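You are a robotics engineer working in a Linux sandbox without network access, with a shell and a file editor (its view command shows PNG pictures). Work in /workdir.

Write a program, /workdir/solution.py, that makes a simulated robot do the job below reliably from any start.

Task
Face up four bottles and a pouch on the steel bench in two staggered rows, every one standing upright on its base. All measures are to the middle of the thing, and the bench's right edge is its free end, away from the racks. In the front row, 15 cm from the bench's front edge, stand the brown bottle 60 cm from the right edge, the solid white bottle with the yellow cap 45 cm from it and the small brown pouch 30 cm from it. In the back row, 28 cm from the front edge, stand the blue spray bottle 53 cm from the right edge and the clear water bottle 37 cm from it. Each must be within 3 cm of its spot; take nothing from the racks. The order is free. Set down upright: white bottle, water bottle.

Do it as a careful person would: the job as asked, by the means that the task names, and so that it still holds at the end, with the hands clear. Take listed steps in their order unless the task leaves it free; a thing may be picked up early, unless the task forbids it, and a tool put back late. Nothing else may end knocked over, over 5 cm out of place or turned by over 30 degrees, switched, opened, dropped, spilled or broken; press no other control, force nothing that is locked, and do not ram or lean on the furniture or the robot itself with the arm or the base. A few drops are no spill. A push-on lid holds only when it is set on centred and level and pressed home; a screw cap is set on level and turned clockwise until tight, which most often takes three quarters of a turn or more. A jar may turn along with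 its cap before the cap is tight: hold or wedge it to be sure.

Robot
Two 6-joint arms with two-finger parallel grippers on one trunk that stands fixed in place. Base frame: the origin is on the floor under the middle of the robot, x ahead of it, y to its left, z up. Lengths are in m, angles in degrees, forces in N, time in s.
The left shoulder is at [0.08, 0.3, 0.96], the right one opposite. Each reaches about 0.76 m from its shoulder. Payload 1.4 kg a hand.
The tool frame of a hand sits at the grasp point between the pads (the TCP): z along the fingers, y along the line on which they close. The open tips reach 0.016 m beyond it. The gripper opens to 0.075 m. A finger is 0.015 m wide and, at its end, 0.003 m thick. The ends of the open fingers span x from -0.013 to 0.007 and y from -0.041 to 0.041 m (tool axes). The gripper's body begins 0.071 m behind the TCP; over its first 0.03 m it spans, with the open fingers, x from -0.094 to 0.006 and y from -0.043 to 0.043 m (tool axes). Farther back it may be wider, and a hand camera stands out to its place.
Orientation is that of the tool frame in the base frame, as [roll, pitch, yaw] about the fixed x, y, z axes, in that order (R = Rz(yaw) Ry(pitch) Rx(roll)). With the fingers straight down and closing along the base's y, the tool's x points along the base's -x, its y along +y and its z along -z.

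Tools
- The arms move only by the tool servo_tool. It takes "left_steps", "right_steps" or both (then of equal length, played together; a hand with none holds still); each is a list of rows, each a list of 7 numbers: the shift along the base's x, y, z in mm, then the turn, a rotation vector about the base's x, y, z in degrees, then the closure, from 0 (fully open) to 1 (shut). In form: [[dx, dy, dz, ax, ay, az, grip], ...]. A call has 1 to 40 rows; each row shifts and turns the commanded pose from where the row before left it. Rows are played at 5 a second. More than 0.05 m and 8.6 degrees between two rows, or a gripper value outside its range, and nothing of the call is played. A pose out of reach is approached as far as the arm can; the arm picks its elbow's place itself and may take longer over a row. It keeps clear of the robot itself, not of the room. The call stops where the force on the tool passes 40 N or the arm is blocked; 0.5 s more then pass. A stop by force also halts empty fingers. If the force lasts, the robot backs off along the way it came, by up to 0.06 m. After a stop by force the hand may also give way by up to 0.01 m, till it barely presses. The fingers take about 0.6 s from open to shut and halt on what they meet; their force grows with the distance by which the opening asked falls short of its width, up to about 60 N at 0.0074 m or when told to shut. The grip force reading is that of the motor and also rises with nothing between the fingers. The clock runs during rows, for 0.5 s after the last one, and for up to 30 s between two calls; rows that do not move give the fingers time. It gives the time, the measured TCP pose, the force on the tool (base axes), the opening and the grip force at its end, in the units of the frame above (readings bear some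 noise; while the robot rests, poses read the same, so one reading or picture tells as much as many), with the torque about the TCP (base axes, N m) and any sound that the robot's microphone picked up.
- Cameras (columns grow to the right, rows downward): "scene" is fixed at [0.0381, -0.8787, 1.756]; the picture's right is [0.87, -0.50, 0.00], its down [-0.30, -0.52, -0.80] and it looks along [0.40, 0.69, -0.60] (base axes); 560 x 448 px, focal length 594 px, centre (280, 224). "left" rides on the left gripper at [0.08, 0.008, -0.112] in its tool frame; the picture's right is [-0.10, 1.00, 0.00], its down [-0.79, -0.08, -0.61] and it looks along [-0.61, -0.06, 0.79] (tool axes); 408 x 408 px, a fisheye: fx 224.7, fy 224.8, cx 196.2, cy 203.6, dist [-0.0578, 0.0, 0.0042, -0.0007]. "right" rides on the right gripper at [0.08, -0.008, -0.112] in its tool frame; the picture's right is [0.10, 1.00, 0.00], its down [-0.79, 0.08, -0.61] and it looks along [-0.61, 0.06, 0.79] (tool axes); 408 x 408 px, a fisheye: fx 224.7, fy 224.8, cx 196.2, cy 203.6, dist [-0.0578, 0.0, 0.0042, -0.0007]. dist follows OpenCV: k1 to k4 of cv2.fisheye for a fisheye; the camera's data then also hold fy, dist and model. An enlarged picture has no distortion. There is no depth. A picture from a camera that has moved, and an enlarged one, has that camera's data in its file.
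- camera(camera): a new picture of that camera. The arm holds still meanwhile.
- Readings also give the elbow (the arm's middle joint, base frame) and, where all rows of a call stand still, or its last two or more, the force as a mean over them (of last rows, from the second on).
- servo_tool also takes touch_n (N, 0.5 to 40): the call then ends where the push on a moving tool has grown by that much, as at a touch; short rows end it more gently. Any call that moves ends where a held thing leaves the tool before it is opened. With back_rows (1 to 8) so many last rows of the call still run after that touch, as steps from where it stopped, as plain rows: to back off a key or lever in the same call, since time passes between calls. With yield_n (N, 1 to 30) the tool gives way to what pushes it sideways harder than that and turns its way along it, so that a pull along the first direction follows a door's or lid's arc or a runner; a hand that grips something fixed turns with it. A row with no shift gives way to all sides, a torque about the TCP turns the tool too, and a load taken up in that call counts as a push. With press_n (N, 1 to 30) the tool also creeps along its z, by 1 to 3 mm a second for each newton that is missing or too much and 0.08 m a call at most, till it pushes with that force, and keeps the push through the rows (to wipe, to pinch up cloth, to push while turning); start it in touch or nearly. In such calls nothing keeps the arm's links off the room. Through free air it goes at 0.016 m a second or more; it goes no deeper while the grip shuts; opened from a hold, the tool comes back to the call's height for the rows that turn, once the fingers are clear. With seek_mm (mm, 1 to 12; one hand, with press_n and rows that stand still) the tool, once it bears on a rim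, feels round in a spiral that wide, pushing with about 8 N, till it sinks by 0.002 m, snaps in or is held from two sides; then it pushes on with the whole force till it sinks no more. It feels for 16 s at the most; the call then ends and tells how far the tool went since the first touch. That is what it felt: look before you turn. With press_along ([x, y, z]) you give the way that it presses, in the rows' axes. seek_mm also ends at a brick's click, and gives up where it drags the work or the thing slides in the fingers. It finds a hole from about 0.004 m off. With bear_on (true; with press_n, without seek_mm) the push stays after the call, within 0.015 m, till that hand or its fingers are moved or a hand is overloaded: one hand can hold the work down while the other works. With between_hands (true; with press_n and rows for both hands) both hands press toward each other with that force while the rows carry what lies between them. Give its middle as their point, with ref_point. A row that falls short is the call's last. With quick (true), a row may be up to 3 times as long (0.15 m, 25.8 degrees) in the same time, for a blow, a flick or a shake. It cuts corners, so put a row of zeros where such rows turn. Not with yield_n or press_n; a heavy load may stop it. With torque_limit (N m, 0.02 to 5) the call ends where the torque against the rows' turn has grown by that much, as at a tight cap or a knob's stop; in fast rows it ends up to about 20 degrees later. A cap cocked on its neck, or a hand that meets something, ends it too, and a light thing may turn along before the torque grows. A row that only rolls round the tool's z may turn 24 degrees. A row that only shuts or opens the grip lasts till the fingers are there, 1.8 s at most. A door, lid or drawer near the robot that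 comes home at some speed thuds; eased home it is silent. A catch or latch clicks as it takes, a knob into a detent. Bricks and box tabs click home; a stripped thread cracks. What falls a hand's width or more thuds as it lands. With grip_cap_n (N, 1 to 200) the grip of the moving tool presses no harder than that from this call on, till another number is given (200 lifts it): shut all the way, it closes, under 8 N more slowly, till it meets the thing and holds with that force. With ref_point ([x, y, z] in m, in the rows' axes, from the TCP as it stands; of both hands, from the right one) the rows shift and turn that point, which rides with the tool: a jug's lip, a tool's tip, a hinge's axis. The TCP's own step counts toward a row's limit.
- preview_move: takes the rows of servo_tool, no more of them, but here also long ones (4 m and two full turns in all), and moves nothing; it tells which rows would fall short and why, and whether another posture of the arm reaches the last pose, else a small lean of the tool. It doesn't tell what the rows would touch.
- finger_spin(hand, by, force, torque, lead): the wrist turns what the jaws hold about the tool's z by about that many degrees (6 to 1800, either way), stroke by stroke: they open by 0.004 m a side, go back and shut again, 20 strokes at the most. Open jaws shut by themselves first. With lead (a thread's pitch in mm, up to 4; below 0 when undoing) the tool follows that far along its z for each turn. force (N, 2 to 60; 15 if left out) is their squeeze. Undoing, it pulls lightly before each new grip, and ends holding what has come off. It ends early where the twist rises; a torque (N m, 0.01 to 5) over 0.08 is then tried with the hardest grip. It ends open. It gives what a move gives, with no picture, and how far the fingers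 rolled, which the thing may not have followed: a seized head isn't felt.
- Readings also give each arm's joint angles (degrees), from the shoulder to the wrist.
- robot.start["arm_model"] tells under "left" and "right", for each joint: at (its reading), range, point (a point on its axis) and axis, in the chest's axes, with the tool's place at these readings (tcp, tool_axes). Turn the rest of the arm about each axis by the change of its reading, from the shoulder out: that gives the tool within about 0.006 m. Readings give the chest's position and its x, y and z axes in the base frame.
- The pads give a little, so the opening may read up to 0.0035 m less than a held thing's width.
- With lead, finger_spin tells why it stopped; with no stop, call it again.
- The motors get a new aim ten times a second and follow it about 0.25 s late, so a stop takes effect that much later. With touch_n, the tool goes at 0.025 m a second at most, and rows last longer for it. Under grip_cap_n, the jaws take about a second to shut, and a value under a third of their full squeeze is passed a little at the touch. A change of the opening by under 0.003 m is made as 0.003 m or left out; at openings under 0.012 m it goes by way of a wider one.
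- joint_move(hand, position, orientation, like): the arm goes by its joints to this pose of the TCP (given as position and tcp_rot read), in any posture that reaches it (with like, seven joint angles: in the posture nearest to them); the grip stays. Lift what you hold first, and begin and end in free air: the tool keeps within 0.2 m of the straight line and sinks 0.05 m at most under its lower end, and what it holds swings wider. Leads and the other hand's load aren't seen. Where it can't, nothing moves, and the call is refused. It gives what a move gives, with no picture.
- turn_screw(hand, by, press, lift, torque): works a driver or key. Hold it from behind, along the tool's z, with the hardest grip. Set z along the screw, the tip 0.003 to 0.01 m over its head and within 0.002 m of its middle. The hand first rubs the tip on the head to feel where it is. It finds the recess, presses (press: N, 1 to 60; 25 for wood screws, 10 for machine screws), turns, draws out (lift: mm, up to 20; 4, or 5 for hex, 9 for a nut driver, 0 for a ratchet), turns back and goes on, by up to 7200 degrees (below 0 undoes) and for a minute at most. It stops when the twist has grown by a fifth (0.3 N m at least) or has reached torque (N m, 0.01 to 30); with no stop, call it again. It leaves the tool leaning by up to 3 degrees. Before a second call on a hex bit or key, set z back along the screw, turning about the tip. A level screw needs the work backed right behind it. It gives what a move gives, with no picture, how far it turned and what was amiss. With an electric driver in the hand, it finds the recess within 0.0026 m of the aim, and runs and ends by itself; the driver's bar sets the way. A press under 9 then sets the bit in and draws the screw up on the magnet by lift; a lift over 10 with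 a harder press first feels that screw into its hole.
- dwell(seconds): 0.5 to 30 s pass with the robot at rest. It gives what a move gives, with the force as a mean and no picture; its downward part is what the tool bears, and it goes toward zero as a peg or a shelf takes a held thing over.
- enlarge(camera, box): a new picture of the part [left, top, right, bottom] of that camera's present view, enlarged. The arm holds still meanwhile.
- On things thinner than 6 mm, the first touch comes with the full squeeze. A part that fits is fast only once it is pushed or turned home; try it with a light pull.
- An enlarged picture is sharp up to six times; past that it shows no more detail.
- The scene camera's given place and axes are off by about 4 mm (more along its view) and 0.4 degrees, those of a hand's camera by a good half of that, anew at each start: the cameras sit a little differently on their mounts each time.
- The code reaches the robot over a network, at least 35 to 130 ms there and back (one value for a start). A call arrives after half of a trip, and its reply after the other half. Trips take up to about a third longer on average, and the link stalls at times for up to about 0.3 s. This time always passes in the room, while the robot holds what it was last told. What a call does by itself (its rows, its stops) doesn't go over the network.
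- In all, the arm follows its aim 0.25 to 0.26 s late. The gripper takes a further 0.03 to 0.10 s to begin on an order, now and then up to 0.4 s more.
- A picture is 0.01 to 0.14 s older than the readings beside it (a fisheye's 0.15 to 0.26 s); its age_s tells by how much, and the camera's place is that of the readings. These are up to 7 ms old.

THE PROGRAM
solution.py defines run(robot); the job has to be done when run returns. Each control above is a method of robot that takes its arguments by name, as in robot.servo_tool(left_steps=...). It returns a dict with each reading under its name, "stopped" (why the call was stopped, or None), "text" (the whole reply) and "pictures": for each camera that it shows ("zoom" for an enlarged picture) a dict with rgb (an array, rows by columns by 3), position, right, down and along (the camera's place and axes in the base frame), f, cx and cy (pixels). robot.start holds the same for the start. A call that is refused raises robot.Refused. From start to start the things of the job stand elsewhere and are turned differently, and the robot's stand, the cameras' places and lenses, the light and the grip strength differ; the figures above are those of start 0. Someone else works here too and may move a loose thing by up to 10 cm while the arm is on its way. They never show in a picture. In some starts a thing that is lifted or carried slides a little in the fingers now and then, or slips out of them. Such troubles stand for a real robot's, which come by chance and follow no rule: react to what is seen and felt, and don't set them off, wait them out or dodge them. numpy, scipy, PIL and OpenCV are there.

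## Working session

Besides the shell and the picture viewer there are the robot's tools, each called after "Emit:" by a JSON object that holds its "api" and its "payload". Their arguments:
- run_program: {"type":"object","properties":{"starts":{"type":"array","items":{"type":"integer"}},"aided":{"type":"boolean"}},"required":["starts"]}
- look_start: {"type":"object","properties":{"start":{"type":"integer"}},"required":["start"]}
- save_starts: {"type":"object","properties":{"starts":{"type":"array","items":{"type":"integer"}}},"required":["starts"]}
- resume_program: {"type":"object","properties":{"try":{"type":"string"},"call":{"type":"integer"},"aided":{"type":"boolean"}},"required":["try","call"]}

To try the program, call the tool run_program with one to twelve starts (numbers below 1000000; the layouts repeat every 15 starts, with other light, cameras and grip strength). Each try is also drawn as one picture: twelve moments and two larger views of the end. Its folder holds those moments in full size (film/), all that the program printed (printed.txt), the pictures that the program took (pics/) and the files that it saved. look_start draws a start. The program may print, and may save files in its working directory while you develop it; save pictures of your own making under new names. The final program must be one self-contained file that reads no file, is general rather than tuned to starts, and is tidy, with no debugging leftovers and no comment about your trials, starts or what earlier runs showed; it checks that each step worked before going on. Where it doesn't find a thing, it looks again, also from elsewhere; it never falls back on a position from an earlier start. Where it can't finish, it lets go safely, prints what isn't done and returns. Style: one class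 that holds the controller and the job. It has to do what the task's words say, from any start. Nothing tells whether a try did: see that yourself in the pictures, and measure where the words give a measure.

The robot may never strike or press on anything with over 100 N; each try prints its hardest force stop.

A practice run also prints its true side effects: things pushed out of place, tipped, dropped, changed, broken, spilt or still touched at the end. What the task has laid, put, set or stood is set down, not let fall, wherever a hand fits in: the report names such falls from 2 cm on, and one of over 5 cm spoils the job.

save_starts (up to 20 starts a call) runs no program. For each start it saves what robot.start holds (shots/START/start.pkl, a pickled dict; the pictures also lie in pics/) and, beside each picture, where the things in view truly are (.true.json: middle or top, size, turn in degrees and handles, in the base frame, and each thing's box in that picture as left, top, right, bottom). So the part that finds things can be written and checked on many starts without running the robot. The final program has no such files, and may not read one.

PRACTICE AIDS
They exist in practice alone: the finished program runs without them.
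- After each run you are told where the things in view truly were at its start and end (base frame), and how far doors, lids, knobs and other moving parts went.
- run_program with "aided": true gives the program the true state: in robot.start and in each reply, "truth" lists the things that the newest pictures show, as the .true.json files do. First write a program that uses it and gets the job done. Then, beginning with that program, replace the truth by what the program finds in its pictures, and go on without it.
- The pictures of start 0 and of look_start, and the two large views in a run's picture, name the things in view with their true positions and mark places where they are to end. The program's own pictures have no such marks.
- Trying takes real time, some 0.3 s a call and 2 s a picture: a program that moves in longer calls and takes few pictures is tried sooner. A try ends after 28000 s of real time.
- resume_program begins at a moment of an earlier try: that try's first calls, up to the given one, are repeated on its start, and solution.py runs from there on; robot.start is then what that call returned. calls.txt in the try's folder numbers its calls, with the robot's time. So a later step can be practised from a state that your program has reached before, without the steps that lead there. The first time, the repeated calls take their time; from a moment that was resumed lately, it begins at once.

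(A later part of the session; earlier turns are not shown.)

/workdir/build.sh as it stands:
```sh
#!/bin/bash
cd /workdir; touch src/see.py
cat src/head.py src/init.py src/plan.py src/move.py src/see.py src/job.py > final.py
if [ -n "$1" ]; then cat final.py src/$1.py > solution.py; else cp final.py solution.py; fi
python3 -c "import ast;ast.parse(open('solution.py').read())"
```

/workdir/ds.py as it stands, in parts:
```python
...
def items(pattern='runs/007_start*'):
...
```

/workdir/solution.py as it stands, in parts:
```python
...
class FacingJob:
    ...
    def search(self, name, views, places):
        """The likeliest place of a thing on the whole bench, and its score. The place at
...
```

```bash
cd /workdir && cp -r src bak/src_022 && ./build.sh && wc -l solution.py && awk 'length>100{print FILENAME": "FNR": "length}' solution.py; grep -nE "open\(|pickle|truth|print|start [0-9]|trial|debug" solution.py; python - <<'EOF'
import ast,re
s=open('/workdir/solution.py').read();t=ast.parse(s)
names=[n.name for c in t.body if isinstance(c,ast.ClassDef) for n in c.body if isinstance(n,ast.FunctionDef)]
print('unused methods',[n for n in names if n!='__init__' and not re.search(r'\.'+n+r'\b',s)])
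consts=[x.id for a in t.body if isinstance(a,ast.Assign) for tg in a.targets for x in ast.walk(tg) if isinstance(x,ast.Name)]
print('unused consts',[c for c in consts if len(re.findall(r'\b'+c+r'\b',s))<2])
print('classes',[c.name for c in t.body if isinstance(c,ast.ClassDef)])
EOF
sed -n 1,105p solution.py
```

```text
959 solution.py
936:            print('Not done: the things or the edges of the bench were not found.')
941:                print(f'Not done: the {name} is not seen standing on the bench.')
944:                print(f'{verdict}: the {name} stands {100 * misses[name]:.1f} cm from its spot.')
952:            print(f'Stopped early, as a call was refused: {refusal}')
unused methods []
unused consts []
classes ['FacingJob']
"""Faces up four bottles and a pouch in two staggered rows on the steel bench.

The things and the bench's corner are found by matching coloured shape models to the
pictures. Each thing is taken by its top, carried just clear of the bench and set down;
after every move the robot looks again and plans anew.

A pose is [x, y, z, yaw, pitch] of the TCP, with the pitch in degrees below the level.
A place is [x, y, yaw] of a thing that stands on the bench.
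"""
import heapq
import itertools
from collections import Counter, namedtuple
from types import SimpleNamespace

import cv2
import numpy as np
from scipy.ndimage import distance_transform_edt
from scipy.spatial.transform import Rotation

# spot: from the bench's front edge and from its right edge. weight: N.
# hold: height of the grasp. short: how far before the thing's middle the TCP stops, so that
# the thing hangs plumb. gap: finger openings that go with a good hold.
# profile: rows of (height, half length, half thickness, shift along the length, colour
# from this row up to the next).
Thing = namedtuple('Thing', 'spot weight hold short gap pitches profile')
THINGS = {
    'brown bottle': Thing((.15, .60), 5.3, .177, 0, (.021, .036), (0, 8, 16, 24), (
        (0, .032, .032, 0, 'dark'), (.040, .034, .034, 0, 'label'),
        (.105, .034, .034, 0, 'dark'), (.128, .033, .033, 0, 'dark'),
        (.147, .027, .027, 0, 'dark'), (.161, .013, .013, 0, 'dark'),
        (.167, .015, .015, 0, 'cap'), (.186, .015, .015, 0, None))),
    'white bottle': Thing((.15, .45), 5.6, .188, 0, (.021, .036), (0, 8, 16, 24), (
        (0, .031, .031, 0, 'white'), (.018, .0345, .0345, 0, 'label'),
        (.039, .034, .034, 0, 'green'), (.074, .034, .034, 0, 'white'),
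        (.102, .0335, .0335, 0, 'white'), (.114, .029, .029, 0, 'white'),
        (.128, .0335, .0335, 0, 'white'), (.156, .0315, .0315, 0, 'white'),
        (.176, .0145, .0145, 0, 'yellow'), (.198, .015, .015, 0, None))),
    'pouch': Thing((.15, .30), 6.2, .2, .008, (.0007, .02), (24, 32, 40), (
        (0, .046, .027, 0, 'brown'), (.070, .048, .031, 0, 'brown'),
        (.137, .049, .019, 0, 'brown'), (.185, .056, .007, 0, 'brown'),
        (.212, .057, .002, 0, None))),
    'spray bottle': Thing((.28, .53), 5.0, .223, 0, (.016, .031), (0, 8, 16, 24), (
        (0, .040, .026, .005, 'blue'), (.048, .044, .024, .005, 'blue'),
        (.087, .035, .020, .005, 'blue'), (.132, .024, .020, .005, 'clear'),
        (.178, .015, .016, .005, 'navy'), (.200, .014, .012, .005, 'navy'),
        (.212, .036, .0125, .011, 'navy'), (.238, .034, .0125, .002, None))),
    'water bottle': Thing((.28, .37), 4.6, .205, 0, (.021, .038), (0, 8, 16, 24), (
        (0, .031, .031, 0, 'clear'), (.063, .0325, .0325, 0, 'paper'),
        (.109, .0325, .0325, 0, 'clear'), (.135, .031, .031, 0, 'clear'),
        (.190, .0125, .0125, 0, 'clear'), (.195, .0155, .0155, 0, 'yellow'),
        (.214, .0155, .0155, 0, None))),
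}
# Mean and spread of the logarithms of brightness, red over green and blue over green.
COLOURS = {
    'dark': ((3.45, .30, -.06), (.40, .14, .30)),
    'label': ((4.9, 0, -.27), (.80, .11, .06)),
    'cap': ((5.25, -.03, -.04), (.18, .10, .04)),
    'white': ((5.25, -.13, .08), (.25, .16, .05)),
    'green': ((4.3, -.78, -.18), (1., .23, .10)),
    'yellow': ((4.8, .10, -1.), (1., .13, .22)),
    'clear': ((4.85, -.08, -.01), (.17, .14, .04)),
    'paper': ((5.25, -.08, 0), (.15, .11, .05)),
    'blue': ((4.6, -.64, .45), (1., .19, .11)),
    'navy': ((4.35, -.37, .77), (1., .45, .17)),
    'brown': ((4.1, .23, -.30), (.80, .07, .17)),
}
FLAT = ('spray bottle', 'pouch')    # these have to be taken along their length

BENCH_TOP = 0.9
SLAB = 0.028                        # thickness of the bench's top
UP = np.array([0., 0., 1.])
SIDES = {'left': 1, 'right': -1}
UPPER_ARM, FOREARM = 0.264, 0.2522
FULL_REACH = 0.511                  # from the shoulder to the wrist
STIFFNESS = (10, 80, 80)            # N m per radian of the wrist, elbow and shoulder
# Balls (x, y, z, radius, in tool axes) that cover an open finger and the rest of the hand.
FINGER = np.array([[-.003, .041, .008, .009], [-.009, .046, -.016, .014],
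                   [-.015, .050, -.048, .020], [-.050, .050, -.048, .020]])
HAND = np.array([[-.017, .022, -.085, .024], [-.017, -.022, -.085, .024],
                 [-.044, 0, -.120, .032], [-.044, 0, -.166, .034],
                 [.005, 0, -.125, .010], [.030, 0, -.125, .010], [.055, 0, -.125, .010],
                 [.090, 0, -.122, .025]])
VOXEL = 0.004
LIFT = 0.028                        # carrying height
STAND_OFF = 0.075                   # from where a thing is looked at and approached
LEAST_ROOM = 0.008                  # no way with less clearance is taken
BARRED = 100                        # the cost of such a way
MOST_MOVES = 24
TOLERANCE = 0.03
AIM = 0.013                         # a thing that misses its spot by more is set again
LIP = (.006, .009)                  # by which the bench's top stands out in front and at the right
# The usual errors of a hand's and of the scene camera's pose: a turn, then a shift.
HAND_ERROR = np.array([3, 3, 2.5, .007, .007, .006])
SCENE_ERROR = np.array([.35, .35, .35, .004, .004, .004])
# Scores of a match between a template and a picture.
CHANCE = 0.25                       # what any part of a picture scores
GLIMPSED, FOUND = 0.12, 0.25        # what a thing scores beyond that
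PRIOR = 0.01                        # what a camera's usual error costs
# Poses of the left hand, mirrored for the right one, from which the bench is looked over.
# The first is the hand's rest; the next two show the bench's right edge and front edge.
LOOKOUTS = ((.25, .3, 1.1, -15, 33), (.28, .44, 1.13, 0, 33), (.25, .3, 1.08, 0, 38),
            (.27, .3, 1.2, 0, 35), (.26, .18, 1.15, -5, 33))


class FacingJob:
```

```bash
cd /workdir && python - <<'EOF'
p='src/head.py';s=open(p).read()
old="""# the thing hangs plumb. gap: finger openings that go with a good hold.
"""
new="""# the thing hangs plumb. gap: finger openings that go with a good hold.
# pitches: those of the hand with which the thing can be taken.
"""
assert old in s;open(p,'w').write(s.replace(old,new))
EOF
./build.sh && cmp solution.py final.py && md5sum solution.py && cp solution.py bak/solution_023.py
```

```text
2cd6d79bfccdbd6c67ed41b709d629c4  solution.py
```

Emit:
{"api": "run_program", "payload": {"starts": [100,101,102,103,104,105,106,107,108,109,110,111]}}

```text
start 100: the program ran to its end; ended at 280 s after 120 calls; force stops 0; side effects: none; picture: runs/023_start100/film.png
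truly, at the start (base frame, m): pine disinfectant bottle middle [0.705, 0.039, 0.992], turned -90.0 degrees; bench front strip top [0.49, 0.215, 0.9], turned -90.0 degrees; fabric whitener bottle middle [0.705, -0.101, 0.998], turned -90.0 degrees; glass cleaner spray bottle middle [0.67, 0.169, 1.02], turned 0.0 degrees; stock bench top [0.879, 0.215, 0.9], turned -90.0 degrees; water bottle middle [0.668, -0.284, 1.006], turned -1.0 degrees; small wool wash pouch middle [0.52, -0.277, 1.007], turned 0.0 degrees; right cupboard door middle [0.397, -0.231, 0.499], turned to 0.0 degrees (shut 0.0, open 100.0); top bench drawer middle [0.54, 0.607, 0.744], slid to 0.0 (shut 0.0, open 0.4); spray trigger middle [0.637, 0.169, 1.1], turned to -0.0 degrees (shut 0.0, open 20.0); left cupboard door middle [0.397, 0.161, 0.499], turned to 0.0 degrees (shut 0.0, open 100.0); lid middle [0.668, -0.284, 1.11], turned -1.0 degrees
truly, at the end (base frame, m): pine disinfectant bottle middle [0.5, 0.133, 0.992], turned -91.0 degrees; bench front strip top [0.49, 0.215, 0.9], turned -90.0 degrees; fabric whitener bottle middle [0.507, -0.023, 0.998], turned -91.0 degrees; glass cleaner spray bottle middle [0.633, 0.055, 1.02], turned 8.0 degrees; stock bench top [0.879, 0.215, 0.9], turned -90.0 degrees; water bottle middle [0.639, -0.107, 1.006], turned 14.0 degrees; small wool wash pouch middle [0.512, -0.176, 1.007]; cream cap middle [0.5, 0.133, 1.079], turned -91.0 degrees; yellow cap middle [0.507, -0.023, 1.089], turned -91.0 degrees; lid middle [0.639, -0.107, 1.11], turned 14.0 degrees; spray trigger middle [0.599, 0.051, 1.1], turned to -0.0 degrees (shut 0.0, open 20.0)
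truly, parts that move: right cupboard door turns from 0 (shut) to 100 (open) degrees: 0 at the start, 0 to 0 on the way, 0 at the end; top bench drawer slides from 0 (shut) to 400 (open) mm: 0 at the start, 0 to 0 on the way, 0 at the end; spray trigger turns from 0 (shut) to 20 (open) degrees: -0 at the start, -0 to -0 on the way, -0 at the end; left cupboard door turns from 0 (shut) to 100 (open) degrees: 0 at the start, 0 to 0 on the way, 0 at the end; price checker switch turns from 8 (shut) to -8 (open) degrees: -8 at the start, -8 to -8 on the way, -8 at the end; printer power switch turns from 8 (shut) to -8 (open) degrees: 8 at the start, 8 to 8 on the way, 8 at the end; green print key slides from 0 (shut) to 4 (open) mm: -0 at the start, -0 to -0 on the way, -0 at the end; printer lid turns from 0 (shut) to 100 (open) degrees: -0 at the start, -0 to -0 on the way, -0 at the end
Done: the brown bottle stands 1.0 cm from its spot.
Done: the white bottle stands 0.2 cm from its spot.
Done: the pouch stands 0.8 cm from its spot.
Done: the spray bottle stands 0.4 cm from its spot.
Done: the water bottle stands 0.4 cm from its spot.

start 101: the program ran to its end; ended at 394 s after 176 calls; force stops 0; side effects: none; picture: runs/023_start101/film.png
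truly, at the start (base frame, m): pine disinfectant bottle middle [0.687, 0.02, 0.992], turned -90.0 degrees; bench front strip top [0.49, 0.215, 0.9], turned -90.0 degrees; fabric whitener bottle middle [0.687, -0.12, 0.998], turned -90.0 degrees; glass cleaner spray bottle middle [0.655, 0.199, 1.02], turned 0.0 degrees; stock bench top [0.879, 0.215, 0.9], turned -90.0 degrees; water bottle middle [0.68, -0.267, 1.006], turned 57.0 degrees; small wool wash pouch middle [0.553, -0.272, 1.007], turned 0.0 degrees; spray trigger middle [0.622, 0.199, 1.1], turned to -0.0 degrees (shut 0.0, open 20.0); right cupboard door middle [0.397, -0.231, 0.499], turned to 0.0 degrees (shut 0.0, open 100.0); top bench drawer middle [0.54, 0.607, 0.744], slid to 0.0 (shut 0.0, open 0.4); left cupboard door middle [0.397, 0.161, 0.499], turned to 0.0 degrees (shut 0.0, open 100.0); lid middle [0.68, -0.267, 1.11], turned 57.0 degrees
truly, at the end (base frame, m): pine disinfectant bottle middle [0.501, 0.121, 0.992], turned -91.0 degrees; bench front strip top [0.49, 0.215, 0.9], turned -90.0 degrees; fabric whitener bottle middle [0.507, -0.033, 0.998], turned -86.0 degrees; glass cleaner spray bottle middle [0.638, 0.058, 1.02], turned 10.0 degrees; stock bench top [0.879, 0.215, 0.9], turned -90.0 degrees; water bottle middle [0.641, -0.103, 1.006], turned 71.0 degrees; small wool wash pouch middle [0.514, -0.179, 1.007]; cream cap middle [0.501, 0.121, 1.079], turned -91.0 degrees; yellow cap middle [0.507, -0.033, 1.089], turned -86.0 degrees; spray trigger middle [0.605, 0.052, 1.1], turned to -0.0 degrees (shut 0.0, open 20.0); lid middle [0.641, -0.103, 1.11], turned 71.0 degrees
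truly, parts that move: spray trigger turns from 0 (shut) to 20 (open) degrees: -0 at the start, -0 to -0 on the way, -0 at the end; right cupboard door turns from 0 (shut) to 100 (open) degrees: 0 at the start, 0 to 0 on the way, 0 at the end; top bench drawer slides from 0 (shut) to 400 (open) mm: 0 at the start, 0 to 0 on the way, 0 at the end; left cupboard door turns from 0 (shut) to 100 (open) degrees: 0 at the start, 0 to 0 on the way, 0 at the end; printer power switch turns from 8 (shut) to -8 (open) degrees: 8 at the start, 8 to 8 on the way, 8 at the end; green print key slides from 0 (shut) to 4 (open) mm: -0 at the start, -0 to -0 on the way, -0 at the end; printer lid turns from 0 (shut) to 100 (open) degrees: -0 at the start, -0 to -0 on the way, -0 at the end; kitchen scale tare button slides from 0 (shut) to 2 (open) mm: -0 at the start, -0 to -0 on the way, -0 at the end
Done: the brown bottle stands 0.7 cm from its spot.
Done: the white bottle stands 0.8 cm from its spot.
Done: the pouch stands 0.4 cm from its spot.
Done: the spray bottle stands 0.2 cm from its spot.
Done: the water bottle stands 0.6 cm from its spot.

start 102: the program ran to its end; ended at 310 s after 134 calls; force stops 0; side effects: none; picture: runs/023_start102/film.png
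truly, at the start (base frame, m): pine disinfectant bottle middle [0.705, -0.016, 0.992], turned -90.0 degrees; bench front strip top [0.49, 0.165, 0.9], turned -90.0 degrees; fabric whitener bottle middle [0.705, -0.156, 0.998], turned -90.0 degrees; glass cleaner spray bottle middle [0.665, 0.111, 1.02], turned 0.0 degrees; stock bench top [0.879, 0.165, 0.9], turned -90.0 degrees; water bottle middle [0.671, -0.334, 1.006], turned 179.0 degrees; small wool wash pouch middle [0.525, -0.316, 1.007], turned 0.0 degrees; top bench drawer middle [0.54, 0.557, 0.744], slid to 0.0 (shut 0.0, open 0.4); right cupboard door middle [0.397, -0.281, 0.499], turned to 0.0 degrees (shut 0.0, open 100.0); microfibre cloth middle [0.492, 0.663, 0.903], its own corners [[0.381, 0.778, 0.903], [0.376, 0.56, 0.904], [0.596, 0.553, 0.903], [0.601, 0.771, 0.904]], 100% lying open; lid middle [0.671, -0.334, 1.11], turned 179.0 degrees; spray trigger middle [0.632, 0.111, 1.1], turned to -0.0 degrees (shut 0.0, open 20.0); left cupboard door middle [0.397, 0.111, 0.499], turned to 0.0 degrees (shut 0.0, open 100.0)
truly, at the end (base frame, m): pine disinfectant bottle middle [0.504, 0.069, 0.992], turned -89.0 degrees; bench front strip top [0.49, 0.165, 0.9], turned -90.0 degrees; fabric whitener bottle middle [0.495, -0.08, 0.998], turned -90.0 degrees; glass cleaner spray bottle middle [0.624, 0.002, 1.02], turned -15.0 degrees; stock bench top [0.879, 0.165, 0.9], turned -90.0 degrees; water bottle middle [0.633, -0.155, 1.006], turned -167.0 degrees; small wool wash pouch middle [0.511, -0.223, 1.007]; yellow cap middle [0.495, -0.08, 1.089], turned -90.0 degrees; cream cap middle [0.504, 0.069, 1.079], turned -89.0 degrees; lid middle [0.633, -0.155, 1.11], turned -167.0 degrees
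truly, parts that move: top bench drawer slides from 0 (shut) to 400 (open) mm: 0 at the start, 0 to 0 on the way, 0 at the end; right cupboard door turns from 0 (shut) to 100 (open) degrees: 0 at the start, 0 to 0 on the way, 0 at the end; spray trigger turns from 0 (shut) to 20 (open) degrees: -0 at the start, -0 to -0 on the way, -0 at the end; left cupboard door turns from 0 (shut) to 100 (open) degrees: 0 at the start, 0 to 0 on the way, 0 at the end; kitchen scale tare button slides from 0 (shut) to 2 (open) mm: -0 at the start, -0 to -0 on the way, -0 at the end; printer power switch turns from 8 (shut) to -8 (open) degrees: 8 at the start, 8 to 8 on the way, 8 at the end; green print key slides from 0 (shut) to 4 (open) mm: -0 at the start, -0 to -0 on the way, -0 at the end; price checker switch turns from 8 (shut) to -8 (open) degrees: -8 at the start, -8 to -8 on the way, -8 at the end
Done: the brown bottle stands 0.7 cm from its spot.
Done: the white bottle stands 0.7 cm from its spot.
Done: the pouch stands 0.4 cm from its spot.
Done: the spray bottle stands 0.7 cm from its spot.
Done: the water bottle stands 0.2 cm from its spot.

start 103: the program ran to its end; ended at 282 s after 120 calls; force stops 0; side effects: none; picture: runs/023_start103/film.png
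truly, at the start (base frame, m): pine disinfectant bottle middle [0.705, 0.106, 0.992], turned -90.0 degrees; bench front strip top [0.49, 0.315, 0.9], turned -90.0 degrees; fabric whitener bottle middle [0.705, -0.034, 0.998], turned -90.0 degrees; glass cleaner spray bottle middle [0.665, 0.266, 1.02], turned 0.0 degrees; stock bench top [0.879, 0.315, 0.9], turned -90.0 degrees; water bottle middle [0.662, -0.191, 1.006], turned -28.0 degrees; small wool wash pouch middle [0.507, -0.203, 1.007], turned 0.0 degrees; spray trigger middle [0.632, 0.266, 1.1], turned to -0.0 degrees (shut 0.0, open 20.0); left cupboard door middle [0.397, 0.261, 0.499], turned to 0.0 degrees (shut 0.0, open 100.0); right cupboard door middle [0.397, -0.131, 0.499], turned to 0.0 degrees (shut 0.0, open 100.0); lid middle [0.662, -0.191, 1.11], turned -29.0 degrees
truly, at the end (base frame, m): pine disinfectant bottle middle [0.498, 0.205, 0.992], turned -90.0 degrees; bench front strip top [0.49, 0.315, 0.9], turned -90.0 degrees; fabric whitener bottle middle [0.509, 0.054, 0.998], turned -90.0 degrees; glass cleaner spray bottle middle [0.638, 0.137, 1.02], turned 2.0 degrees; stock bench top [0.879, 0.315, 0.9], turned -90.0 degrees; water bottle middle [0.649, -0.016, 1.006], turned 0.0 degrees; small wool wash pouch middle [0.512, -0.083, 1.007]; cream cap middle [0.498, 0.205, 1.079], turned -90.0 degrees; yellow cap middle [0.508, 0.054, 1.089], turned -90.0 degrees; spray trigger middle [0.604, 0.136, 1.1], turned to -0.0 degrees (shut 0.0, open 20.0)
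truly, parts that move: spray trigger turns from 0 (shut) to 20 (open) degrees: -0 at the start, -0 to -0 on the way, -0 at the end; left cupboard door turns from 0 (shut) to 100 (open) degrees: 0 at the start, 0 to 0 on the way, 0 at the end; right cupboard door turns from 0 (shut) to 100 (open) degrees: 0 at the start, 0 to 0 on the way, 0 at the end; kitchen scale tare button slides from 0 (shut) to 2 (open) mm: -0 at the start, -0 to -0 on the way, -0 at the end; printer power switch turns from 8 (shut) to -8 (open) degrees: 8 at the start, 8 to 8 on the way, 8 at the end; green print key slides from 0 (shut) to 4 (open) mm: -0 at the start, -0 to -0 on the way, -0 at the end; printer lid turns from 0 (shut) to 100 (open) degrees: -0 at the start, -0 to -0 on the way, -0 at the end
Done: the brown bottle stands 0.9 cm from its spot.
Done: the white bottle stands 1.1 cm from its spot.
Done: the pouch stands 0.9 cm from its spot.
Done: the spray bottle stands 0.7 cm from its spot.
Done: the water bottle stands 1.1 cm from its spot.

start 104: the program ran to its end; ended at 310 s after 134 calls; force stops 0; side effects: none; picture: runs/023_start104/film.png
truly, at the start (base frame, m): pine disinfectant bottle middle [0.705, 0.004, 0.992], turned -90.0 degrees; bench front strip top [0.49, 0.215, 0.9], turned -90.0 degrees; fabric whitener bottle middle [0.705, -0.136, 0.998], turned -90.0 degrees; glass cleaner spray bottle middle [0.671, 0.171, 1.02], turned 0.0 degrees; stock bench top [0.879, 0.215, 0.9], turned -90.0 degrees; water bottle middle [0.69, -0.308, 1.006], turned -77.0 degrees; small wool wash pouch middle [0.552, -0.315, 1.007], turned 0.0 degrees; right cupboard door middle [0.397, -0.231, 0.499], turned to 0.0 degrees (shut 0.0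, open 100.0); top bench drawer middle [0.54, 0.607, 0.744], slid to 0.0 (shut 0.0, open 0.4); spray trigger middle [0.638, 0.171, 1.1], turned to -0.0 degrees (shut 0.0, open 20.0); left cupboard door middle [0.397, 0.161, 0.499], turned to 0.0 degrees (shut 0.0, open 100.0); lid middle [0.69, -0.308, 1.11], turned -77.0 degrees
truly, at the end (base frame, m): pine disinfectant bottle middle [0.498, 0.112, 0.992], turned -91.0 degrees; bench front strip top [0.49, 0.215, 0.9], turned -90.0 degrees; fabric whitener bottle middle [0.508, -0.032, 0.998], turned -91.0 degrees; glass cleaner spray bottle middle [0.637, 0.054, 1.02], turned 0.0 degrees; stock bench top [0.879, 0.215, 0.9], turned -90.0 degrees; water bottle middle [0.638, -0.112, 1.006], turned -61.0 degrees; small wool wash pouch middle [0.513, -0.174, 1.007]; cream cap middle [0.498, 0.112, 1.079], turned -91.0 degrees; yellow cap middle [0.508, -0.032, 1.089], turned -91.0 degrees; spray trigger middle [0.603, 0.054, 1.1], turned to -0.0 degrees (shut 0.0, open 20.0); lid middle [0.638, -0.112, 1.11], turned -61.0 degrees
truly, parts that move: right cupboard door turns from 0 (shut) to 100 (open) degrees: 0 at the start, 0 to 0 on the way, 0 at the end; top bench drawer slides from 0 (shut) to 400 (open) mm: 0 at the start, 0 to 0 on the way, 0 at the end; spray trigger turns from 0 (shut) to 20 (open) degrees: -0 at the start, -0 to -0 on the way, -0 at the end; left cupboard door turns from 0 (shut) to 100 (open) degrees: 0 at the start, 0 to 0 on the way, 0 at the end; kitchen scale tare button slides from 0 (shut) to 2 (open) mm: -0 at the start, -0 to -0 on the way, -0 at the end; printer power switch turns from 8 (shut) to -8 (open) degrees: 8 at the start, 8 to 8 on the way, 8 at the end; green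 print key slides from 0 (shut) to 4 (open) mm: -0 at the start, -0 to -0 on the way, -0 at the end; price checker switch turns from 8 (shut) to -8 (open) degrees: -8 at the start, -8 to -8 on the way, -8 at the end
Done: the brown bottle stands 0.9 cm from its spot.
Done: the white bottle stands 0.3 cm from its spot.
Done: the pouch stands 0.4 cm from its spot.
Done: the spray bottle stands 0.7 cm from its spot.
Done: the water bottle stands 0.5 cm from its spot.

start 105: the program ran to its end; ended at 283 s after 120 calls; force stops 0; side effects: none; picture: runs/023_start105/film.png
truly, at the start (base frame, m): pine disinfectant bottle middle [0.705, 0.12, 0.992], turned -90.0 degrees; bench front strip top [0.49, 0.315, 0.9], turned -90.0 degrees; fabric whitener bottle middle [0.705, -0.02, 0.998], turned -90.0 degrees; glass cleaner spray bottle middle [0.665, 0.28, 1.02], turned 0.0 degrees; water bottle middle [0.699, -0.179, 1.006], turned -86.0 degrees; small wool wash pouch middle [0.52, -0.191, 1.007], turned 0.0 degrees; spray trigger middle [0.632, 0.28, 1.1], turned to -0.0 degrees (shut 0.0, open 20.0); left cupboard door middle [0.397, 0.261, 0.499], turned to 0.0 degrees (shut 0.0, open 100.0); right cupboard door middle [0.397, -0.131, 0.499], turned to 0.0 degrees (shut 0.0, open 100.0)
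truly, at the end (base frame, m): pine disinfectant bottle middle [0.498, 0.21, 0.992], turned -89.0 degrees; bench front strip top [0.49, 0.315, 0.9], turned -90.0 degrees; fabric whitener bottle middle [0.505, 0.063, 0.998], turned -90.0 degrees; glass cleaner spray bottle middle [0.632, 0.145, 1.02], turned -1.0 degrees; stock bench top [0.879, 0.315, 0.9], turned -90.0 degrees; water bottle middle [0.638, -0.012, 1.006], turned -71.0 degrees; small wool wash pouch middle [0.511, -0.084, 1.007]; cream cap middle [0.498, 0.21, 1.079], turned -89.0 degrees; yellow cap middle [0.505, 0.063, 1.089], turned -90.0 degrees; spray trigger middle [0.598, 0.146, 1.1], turned to -0.0 degrees (shut 0.0, open 20.0)
truly, parts that move: spray trigger turns from 0 (shut) to 20 (open) degrees: -0 at the start, -0 to -0 on the way, -0 at the end; left cupboard door turns from 0 (shut) to 100 (open) degrees: 0 at the start, 0 to 0 on the way, 0 at the end; right cupboard door turns from 0 (shut) to 100 (open) degrees: 0 at the start, 0 to 0 on the way, 0 at the end; printer power switch turns from 8 (shut) to -8 (open) degrees: 8 at the start, 8 to 8 on the way, 8 at the end; price checker switch turns from 8 (shut) to -8 (open) degrees: -8 at the start, -8 to -8 on the way, -8 at the end; green print key slides from 0 (shut) to 4 (open) mm: -0 at the start, -0 to -0 on the way, -0 at the end; kitchen scale tare button slides from 0 (shut) to 2 (open) mm: -0 at the start, -0 to -0 on the way, -0 at the end; printer lid turns from 0 (shut) to 100 (open) degrees: -0 at the start, -0 to -0 on the way, -0 at the end
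Done: the brown bottle stands 0.9 cm from its spot.
Done: the white bottle stands 0.4 cm from its spot.
Done: the pouch stands 0.9 cm from its spot.
Done: the spray bottle stands 0.3 cm from its spot.
Done: the water bottle stands 0.3 cm from its spot.

start 106: the program ran to its end; ended at 283 s after 120 calls; force stops 0; side effects: none; picture: runs/023_start106/film.png
truly, at the start (base frame, m): pine disinfectant bottle middle [0.639, -0.03, 0.992], turned -90.0 degrees; bench front strip top [0.44, 0.165, 0.9], turned -90.0 degrees; fabric whitener bottle middle [0.639, -0.17, 0.998], turned -90.0 degrees; glass cleaner spray bottle middle [0.608, 0.126, 1.02], turned 0.0 degrees; water bottle middle [0.637, -0.324, 1.006], turned 162.0 degrees; small wool wash pouch middle [0.499, -0.333, 1.007], turned 0.0 degrees; spray trigger middle [0.575, 0.126, 1.1], turned to -0.0 degrees (shut 0.0, open 20.0); microfibre cloth middle [0.442, 0.663, 0.903], its own corners [[0.331, 0.778, 0.903], [0.326, 0.56, 0.904], [0.546, 0.553, 0.903], [0.551, 0.771, 0.904]], 100% lying open; lid middle [0.637, -0.324, 1.11], turned 162.0 degrees; top bench drawer middle [0.49, 0.557, 0.744], slid to 0.0 (shut 0.0, open 0.4)
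truly, at the end (base frame, m): pine disinfectant bottle middle [0.458, 0.077, 0.992], turned -90.0 degrees; bench front strip top [0.44, 0.165, 0.9], turned -90.0 degrees; fabric whitener bottle middle [0.457, -0.077, 0.998], turned -89.0 degrees; glass cleaner spray bottle middle [0.59, -0.003, 1.02], turned -1.0 degrees; stock bench top [0.828, 0.165, 0.9], turned -90.0 degrees; water bottle middle [0.593, -0.156, 1.006], turned 176.0 degrees; small wool wash pouch middle [0.448, -0.229, 1.007]; cream cap middle [0.458, 0.077, 1.079], turned -90.0 degrees; yellow cap middle [0.457, -0.077, 1.089], turned -89.0 degrees; lid middle [0.593, -0.156, 1.11], turned 176.0 degrees; spray trigger middle [0.556, -0.003, 1.1], turned to -0.0 degrees (shut 0.0, open 20.0)
truly, parts that move: spray trigger turns from 0 (shut) to 20 (open) degrees: -0 at the start, -0 to -0 on the way, -0 at the end; top bench drawer slides from 0 (shut) to 400 (open) mm: 0 at the start, 0 to 0 on the way, 0 at the end; kitchen scale tare button slides from 0 (shut) to 2 (open) mm: -0 at the start, -0 to -0 on the way, -0 at the end; printer power switch turns from 8 (shut) to -8 (open) degrees: 8 at the start, 8 to 8 on the way, 8 at the end; green print key slides from 0 (shut) to 4 (open) mm: -0 at the start, -0 to -0 on the way, -0 at the end; printer lid turns from 0 (shut) to 100 (open) degrees: -0 at the start, -0 to -0 on the way, -0 at the end
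Done: the brown bottle stands 0.7 cm from its spot.
Done: the white bottle stands 0.0 cm from its spot.
Done: the pouch stands 1.2 cm from its spot.
Done: the spray bottle stands 0.4 cm from its spot.
Done: the water bottle stands 0.4 cm from its spot.

start 107: the program ran to its end; ended at 351 s after 148 calls; force stops 0; side effects: none; picture: runs/023_start107/film.png
truly, at the start (base frame, m): pine disinfectant bottle middle [0.705, 0.137, 0.992], turned -90.0 degrees; bench front strip top [0.49, 0.315, 0.9], turned -90.0 degrees; fabric whitener bottle middle [0.705, -0.003, 0.998], turned -90.0 degrees; glass cleaner spray bottle middle [0.663, 0.263, 1.02], turned 0.0 degrees; water bottle middle [0.68, -0.178, 1.006], turned -75.0 degrees; small wool wash pouch middle [0.506, -0.17, 1.007], turned 0.0 degrees; spray trigger middle [0.63, 0.263, 1.1], turned to -0.0 degrees (shut 0.0, open 20.0); left cupboard door middle [0.397, 0.261, 0.499], turned to 0.0 degrees (shut 0.0, open 100.0); right cupboard door middle [0.397, -0.131, 0.499], turned to 0.0 degrees (shut 0.0, open 100.0)
truly, at the end (base frame, m): pine disinfectant bottle middle [0.5, 0.22, 0.992], turned -90.0 degrees; bench front strip top [0.49, 0.315, 0.9], turned -90.0 degrees; fabric whitener bottle middle [0.505, 0.07, 0.998], turned -89.0 degrees; glass cleaner spray bottle middle [0.632, 0.147, 1.02], turned 0.0 degrees; stock bench top [0.879, 0.315, 0.9], turned -90.0 degrees; water bottle middle [0.638, -0.013, 1.006], turned -60.0 degrees; small wool wash pouch middle [0.513, -0.083, 1.007]; cream cap middle [0.5, 0.22, 1.079], turned -90.0 degrees; yellow cap middle [0.505, 0.07, 1.089], turned -89.0 degrees; spray trigger middle [0.598, 0.147, 1.1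], turned to -0.0 degrees (shut 0.0, open 20.0)
truly, parts that move: spray trigger turns from 0 (shut) to 20 (open) degrees: -0 at the start, -0 to -0 on the way, -0 at the end; left cupboard door turns from 0 (shut) to 100 (open) degrees: 0 at the start, 0 to 0 on the way, 0 at the end; right cupboard door turns from 0 (shut) to 100 (open) degrees: 0 at the start, 0 to 0 on the way, 0 at the end; printer power switch turns from 8 (shut) to -8 (open) degrees: 8 at the start, 8 to 8 on the way, 8 at the end; price checker switch turns from 8 (shut) to -8 (open) degrees: -8 at the start, -8 to -8 on the way, -8 at the end; green print key slides from 0 (shut) to 4 (open) mm: -0 at the start, -0 to -0 on the way, -0 at the end; kitchen scale tare button slides from 0 (shut) to 2 (open) mm: -0 at the start, -0 to -0 on the way, -0 at the end; printer lid turns from 0 (shut) to 100 (open) degrees: -0 at the start, -0 to -0 on the way, -0 at the end
Done: the brown bottle stands 0.7 cm from its spot.
Done: the white bottle stands 0.2 cm from its spot.
Done: the pouch stands 0.8 cm from its spot.
Done: the spray bottle stands 0.3 cm from its spot.
Done: the water bottle stands 0.7 cm from its spot.

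start 108: the program ran to its end; ended at 274 s after 120 calls; force stops 0; side effects: none; picture: runs/023_start108/film.png
truly, at the start (base frame, m): pine disinfectant bottle middle [0.686, 0.02, 0.992], turned -90.0 degrees; bench front strip top [0.49, 0.215, 0.9], turned -90.0 degrees; fabric whitener bottle middle [0.686, -0.12, 0.998], turned -90.0 degrees; glass cleaner spray bottle middle [0.663, 0.192, 1.02], turned 0.0 degrees; water bottle middle [0.682, -0.278, 1.006], turned -65.0 degrees; small wool wash pouch middle [0.525, -0.272, 1.007], turned 0.0 degrees; right cupboard door middle [0.397, -0.231, 0.499], turned to 0.0 degrees (shut 0.0, open 100.0); spray trigger middle [0.63, 0.192, 1.1], turned to -0.0 degrees (shut 0.0, open 20.0); top bench drawer middle [0.54, 0.607, 0.744], slid to 0.0 (shut 0.0, open 0.4); left cupboard door middle [0.397, 0.161, 0.499], turned to 0.0 degrees (shut 0.0, open 100.0); lid middle [0.682, -0.278, 1.11], turned -65.0 degrees
truly, at the end (base frame, m): pine disinfectant bottle middle [0.509, 0.119, 0.992], turned -89.0 degrees; bench front strip top [0.49, 0.215, 0.9], turned -90.0 degrees; fabric whitener bottle middle [0.504, -0.034, 0.998], turned -89.0 degrees; glass cleaner spray bottle middle [0.63, 0.05, 1.02], turned -1.0 degrees; stock bench top [0.879, 0.215, 0.9], turned -90.0 degrees; water bottle middle [0.649, -0.107, 1.006], turned -51.0 degrees; small wool wash pouch middle [0.513, -0.167, 1.007]; cream cap middle [0.509, 0.119, 1.079], turned -89.0 degrees; yellow cap middle [0.504, -0.034, 1.089], turned -89.0 degrees; lid middle [0.649, -0.107, 1.11], turned -51.0 degrees; spray trigger middle [0.597, 0.05, 1.1], turned to -0.0 degrees (shut 0.0, open 20.0)
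truly, parts that move: right cupboard door turns from 0 (shut) to 100 (open) degrees: 0 at the start, 0 to 0 on the way, 0 at the end; spray trigger turns from 0 (shut) to 20 (open) degrees: -0 at the start, -0 to -0 on the way, -0 at the end; top bench drawer slides from 0 (shut) to 400 (open) mm: 0 at the start, 0 to 0 on the way, 0 at the end; left cupboard door turns from 0 (shut) to 100 (open) degrees: 0 at the start, 0 to 0 on the way, 0 at the end; kitchen scale tare button slides from 0 (shut) to 2 (open) mm: -0 at the start, -0 to -0 on the way, -0 at the end; printer power switch turns from 8 (shut) to -8 (open) degrees: 8 at the start, 8 to 8 on the way, 8 at the end; green print key slides from 0 (shut) to 4 (open) mm: -0 at the start, -0 to -0 on the way, -0 at the end; price checker switch turns from 8 (shut) to -8 (open) degrees: -8 at the start, -8 to -8 on the way, -8 at the end
Done: the brown bottle stands 0.4 cm from its spot.
Done: the white bottle stands 0.5 cm from its spot.
Done: the pouch stands 0.8 cm from its spot.
Done: the spray bottle stands 0.6 cm from its spot.
Done: the water bottle stands 1.1 cm from its spot.

start 109: the program ran to its end; ended at 303 s after 134 calls; force stops 0; side effects: none; picture: runs/023_start109/film.png
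truly, at the start (base frame, m): pine disinfectant bottle middle [0.705, 0.02, 0.992], turned -90.0 degrees; bench front strip top [0.49, 0.215, 0.9], turned -90.0 degrees; fabric whitener bottle middle [0.705, -0.12, 0.998], turned -90.0 degrees; glass cleaner spray bottle middle [0.678, 0.19, 1.02], turned 0.0 degrees; stock bench top [0.879, 0.215, 0.9], turned -90.0 degrees; water bottle middle [0.68, -0.293, 1.006], turned -96.0 degrees; small wool wash pouch middle [0.551, -0.282, 1.007], turned 0.0 degrees; right cupboard door middle [0.397, -0.231, 0.499], turned to 0.0 degrees (shut 0.0, open 100.0); top bench drawer middle [0.54, 0.607, 0.744], slid to 0.0 (shut 0.0, open 0.4); spray trigger middle [0.645, 0.19, 1.1], turned to -0.0 degrees (shut 0.0, open 20.0); left cupboard door middle [0.397, 0.161, 0.499], turned to 0.0 degrees (shut 0.0, open 100.0); lid middle [0.68, -0.293, 1.11], turned -96.0 degrees
truly, at the end (base frame, m): pine disinfectant bottle middle [0.498, 0.125, 0.992], turned -89.0 degrees; bench front strip top [0.49, 0.215, 0.9], turned -90.0 degrees; fabric whitener bottle middle [0.501, -0.033, 0.998], turned -90.0 degrees; glass cleaner spray bottle middle [0.635, 0.048, 1.02], turned 2.0 degrees; stock bench top [0.879, 0.215, 0.9], turned -90.0 degrees; water bottle middle [0.641, -0.11, 1.006], turned -82.0 degrees; small wool wash pouch middle [0.503, -0.185, 1.007]; cream cap middle [0.498, 0.125, 1.079], turned -89.0 degrees; yellow cap middle [0.501, -0.033, 1.089], turned -90.0 degrees; lid middle [0.641, -0.11, 1.11], turned -82.0 degrees; spray trigger middle [0.602, 0.047, 1.1], turned to -0.0 degrees (shut 0.0, open 20.0)
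truly, parts that move: right cupboard door turns from 0 (shut) to 100 (open) degrees: 0 at the start, 0 to 0 on the way, 0 at the end; top bench drawer slides from 0 (shut) to 400 (open) mm: 0 at the start, 0 to 0 on the way, 0 at the end; spray trigger turns from 0 (shut) to 20 (open) degrees: -0 at the start, -0 to -0 on the way, -0 at the end; left cupboard door turns from 0 (shut) to 100 (open) degrees: 0 at the start, 0 to 0 on the way, 0 at the end; printer power switch turns from 8 (shut) to -8 (open) degrees: 8 at the start, 8 to 8 on the way, 8 at the end; price checker switch turns from 8 (shut) to -8 (open) degrees: -8 at the start, -8 to -8 on the way, -8 at the end; green print key slides from 0 (shut) to 4 (open) mm: -0 at the start, -0 to -0 on the way, -0 at the end; kitchen scale tare button slides from 0 (shut) to 2 (open) mm: -0 at the start, -0 to -0 on the way, -0 at the end
Done: the brown bottle stands 1.1 cm from its spot.
Done: the white bottle stands 0.6 cm from its spot.
Done: the pouch stands 0.7 cm from its spot.
Done: the spray bottle stands 0.2 cm from its spot.
Done: the water bottle stands 0.5 cm from its spot.

start 110: the program ran to its end; ended at 399 s after 176 calls; force stops 0; side effects: none; picture: runs/023_start110/film.png
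truly, at the start (base frame, m): pine disinfectant bottle middle [0.655, 0.032, 0.992], turned -90.0 degrees; bench front strip top [0.44, 0.215, 0.9], turned -90.0 degrees; fabric whitener bottle middle [0.655, -0.108, 0.998], turned -90.0 degrees; glass cleaner spray bottle middle [0.626, 0.165, 1.02], turned 0.0 degrees; stock bench top [0.828, 0.215, 0.9], turned -90.0 degrees; water bottle middle [0.645, -0.28, 1.006], turned 55.0 degrees; small wool wash pouch middle [0.497, -0.264, 1.007], turned 0.0 degrees; spray trigger middle [0.593, 0.165, 1.1], turned to -0.0 degrees (shut 0.0, open 20.0); cream cap middle [0.655, 0.032, 1.079], turned -90.0 degrees
truly, at the end (base frame, m): pine disinfectant bottle middle [0.453, 0.118, 0.992], turned -91.0 degrees; bench front strip top [0.44, 0.215, 0.9], turned -90.0 degrees; fabric whitener bottle middle [0.458, -0.029, 0.998], turned -89.0 degrees; glass cleaner spray bottle middle [0.582, 0.041, 1.02], turned -6.0 degrees; stock bench top [0.828, 0.215, 0.9], turned -90.0 degrees; water bottle middle [0.592, -0.105, 1.006], turned 70.0 degrees; small wool wash pouch middle [0.463, -0.18, 1.007]; cream cap middle [0.453, 0.118, 1.079], turned -91.0 degrees; yellow cap middle [0.458, -0.029, 1.089], turned -89.0 degrees; lid middle [0.592, -0.105, 1.11], turned 70.0 degrees; spray trigger middle [0.548, 0.044, 1.1], turned to -0.0 degrees (shut 0.0, open 20.0)
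truly, parts that move: spray trigger turns from 0 (shut) to 20 (open) degrees: -0 at the start, -0 to -0 on the way, -0 at the end; kitchen scale tare button slides from 0 (shut) to 2 (open) mm: -0 at the start, -0 to -0 on the way, -0 at the end; printer power switch turns from 8 (shut) to -8 (open) degrees: 8 at the start, 8 to 8 on the way, 8 at the end; green print key slides from 0 (shut) to 4 (open) mm: -0 at the start, -0 to -0 on the way, -0 at the end; price checker switch turns from 8 (shut) to -8 (open) degrees: -8 at the start, -8 to -8 on the way, -8 at the end; printer lid turns from 0 (shut) to 100 (open) degrees: -0 at the start, -0 to -0 on the way, -0 at the end
Done: the brown bottle stands 0.3 cm from its spot.
Done: the white bottle stands 0.2 cm from its spot.
Done: the pouch stands 0.2 cm from its spot.
Done: the spray bottle stands 0.9 cm from its spot.
Done: the water bottle stands 0.5 cm from its spot.

start 111: the program ran to its end; ended at 281 s after 120 calls; force stops 0; side effects: none; picture: runs/023_start111/film.png
truly, at the start (base frame, m): pine disinfectant bottle middle [0.668, 0.07, 0.992], turned -90.0 degrees; bench front strip top [0.44, 0.265, 0.9], turned -90.0 degrees; fabric whitener bottle middle [0.668, -0.07, 0.998], turned -90.0 degrees; glass cleaner spray bottle middle [0.617, 0.241, 1.02], turned 0.0 degrees; stock bench top [0.828, 0.265, 0.9], turned -90.0 degrees; water bottle middle [0.634, -0.22, 1.006], turned 85.0 degrees; small wool wash pouch middle [0.489, -0.219, 1.007], turned 0.0 degrees; spray trigger middle [0.584, 0.241, 1.1], turned to -0.0 degrees (shut 0.0, open 20.0); cream cap middle [0.668, 0.07, 1.079], turned -90.0 degrees
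truly, at the end (base frame, m): pine disinfectant bottle middle [0.458, 0.161, 0.992], turned -90.0 degrees; bench front strip top [0.44, 0.265, 0.9], turned -90.0 degrees; fabric whitener bottle middle [0.455, 0.019, 0.998], turned -90.0 degrees; glass cleaner spray bottle middle [0.585, 0.102, 1.02], turned -3.0 degrees; stock bench top [0.828, 0.265, 0.9], turned -90.0 degrees; water bottle middle [0.585, -0.063, 1.006], turned 99.0 degrees; small wool wash pouch middle [0.469, -0.123, 1.007]; cream cap middle [0.458, 0.161, 1.079], turned -90.0 degrees; yellow cap middle [0.455, 0.019, 1.089], turned -90.0 degrees; spray trigger middle [0.551, 0.103, 1.1], turned to -0.0 degrees (shut 0.0, open 20.0); lid middle [0.585, -0.063, 1.11], turned 99.0 degrees
truly, parts that move: spray trigger turns from 0 (shut) to 20 (open) degrees: -0 at the start, -0 to -0 on the way, -0 at the end; kitchen scale tare button slides from 0 (shut) to 2 (open) mm: -0 at the start, -0 to -0 on the way, -0 at the end; printer power switch turns from 8 (shut) to -8 (open) degrees: 8 at the start, 8 to 8 on the way, 8 at the end; green print key slides from 0 (shut) to 4 (open) mm: -0 at the start, -0 to -0 on the way, -0 at the end; printer lid turns from 0 (shut) to 100 (open) degrees: -0 at the start, -0 to -0 on the way, -0 at the end
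Done: the brown bottle stands 0.3 cm from its spot.
Done: the white bottle stands 0.5 cm from its spot.
Done: the pouch stands 1.1 cm from its spot.
Done: the spray bottle stands 0.9 cm from its spot.
Done: the water bottle stands 0.6 cm from its spot.
```

```bash
cd /workdir && ls runs/023_start101 && head -c 900 runs/023_start101/calls.txt && cat > meas.py <<'EOF'
import numpy as np
SP=np.array([(.15,.60),(.15,.45),(.28,.53),(.28,.37),(.15,.30)])
def show(D):
    for s,(strip,*p) in D.items():
        d=np.array(p)-(np.array(strip)-[.13,.69])-SP
        print(s,'brown white spray water pouch (mm)',(np.linalg.norm(d,axis=1)*1e3).round(),'max',(np.linalg.norm(d,axis=1)*1e3).max().round())
if __name__=='__main__': show({
100:[(.49,.215),(.5,.133),(.507,-.023),(.633,.055),(.639,-.107),(.512,-.176)],
101:[(.49,.215),(.501,.121),(.507,-.033),(.638,.058),(.641,-.103),(.514,-.179)],
102:[(.49,.165),(.504,.069),(.495,-.08),(.624,.002),(.633,-.155),(.511,-.223)],
103:[(.49,.315),(.498,.205),(.509,.054),(.638,.137),(.649,-.016),(.512,-.083)],
104:[(.49,.215),(.498,.112),(.508,-.032),(.637,.054),(.638,-.112),(.513,-.174)],
105:[(.49,.315),(.498,.21),(.505,.063),(.632,.145),(.638,-.012),(.511,-.084)],
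106:[(.44,.165),(.458,.077),(.457,-.077),(.59,-.003),(.593,-.156),(.448,-.229)],
107:[(.49,.315),(.5,.22),(.505,.07),(.632,.147),(.638,-.013),(.513,-.083)],
108:[(.49,.215),(.509,.119),(.504,-.034),(.63,.05),(.649,-.107),(.513,-.167)],
109:[(.49,.215),(.498,.125),(.501,-.033),(.635,.048),(.641,-.11),(.503,-.185)],
110:[(.44,.215),(.453,.118),(.458,-.029),(.582,.041),(.592,-.105),(.463,-.18)],
111:[(.44,.265),(.458,.161),(.455,.019),(.585,.102),(.585,-.063),(.469,-.123)]})
EOF
echo; python meas.py; grep -ciE "stopped|left the tool|thud" runs/023_start*/calls.txt
```

```text
calls.txt
film
film.png
pics
printed.txt
solution.py
1 3.9 s servo_tool
2 3.9 s camera
3 4.2 s camera
4 4.4 s camera
5 10.6 s camera
6 10.8 s camera
7 10.9 s camera
8 18.7 s servo_tool
9 20.7 s servo_tool
10 20.8 s camera
11 21.0 s camera
12 21.1 s camera
13 29.0 s servo_tool
14 31.2 s servo_tool
15 31.3 s camera
16 31.5 s camera
17 31.6 s camera
18 41.9 s servo_tool
19 43.7 s servo_tool
20 43.8 s camera
21 44.0 s camera
22 44.2 s camera
23 65.2 s servo_tool
24 65.2 s camera
25 65.5 s camera
26 65.6 s camera
27 72.8 s servo_tool
28 73.7 s servo_tool
29 75.1 s servo_tool
30 82.5 s servo_tool
31 83.9 s servo_tool
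32 85.7 s servo_tool
33 88.7 s servo_tool
34 88.8 s camera
35 89.0 s camera
36 89.2 s camera
37 99.9 s servo_tool
38 99.9 s camera
39 100.1 s camera
40 100.3 s camera
41 107.3 s servo_tool
42 108.3 s servo_tool
43 109.7 s servo_tool
44 116.3 s servo_tool
45 117.6 s servo_tool
46 119.4 s servo_tool
47 122.3 s servo_tool
48 122.3 s ca
100 brown white spray water pouch (mm) [13.  4.  7.  2.  2.] max 13.0
101 brown white spray water pouch (mm) [10.  9.  4.  2.  6.] max 10.0
102 brown white spray water pouch (mm) [ 8. 16. 16.  7.  2.] max 16.0
103 brown white spray water pouch (mm) [23. 21. 18. 14.  8.] max 23.0
104 brown white spray water pouch (mm) [18.  7.  3.  7.  3.] max 18.0
105 brown white spray water pouch (mm) [19. 13. 13.  7.  9.] max 19.0
106 brown white spray water pouch (mm) [ 3.  4.  8.  3. 13.] max 13.0
107 brown white spray water pouch (mm) [11.  7. 11.  8.  9.] max 11.0
108 brown white spray water pouch (mm) [ 6. 11. 11.  9.  9.] max 11.0
109 brown white spray water pouch (mm) [12. 12.  9.  5. 12.] max 12.0
110 brown white spray water pouch (mm) [10.  4. 16.  2.  6.] max 16.0
111 brown white spray water pouch (mm) [14.  8.  6.  9.  9.] max 14.0
runs/023_start100/calls.txt:0
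runs/023_start101/calls.txt:0
runs/023_start102/calls.txt:0
runs/023_start103/calls.txt:0
runs/023_start104/calls.txt:0
runs/023_start105/calls.txt:0
runs/023_start106/calls.txt:0
runs/023_start107/calls.txt:0
runs/023_start108/calls.txt:0
runs/023_start109/calls.txt:0
runs/023_start110/calls.txt:0
runs/023_start111/calls.txt:0
```

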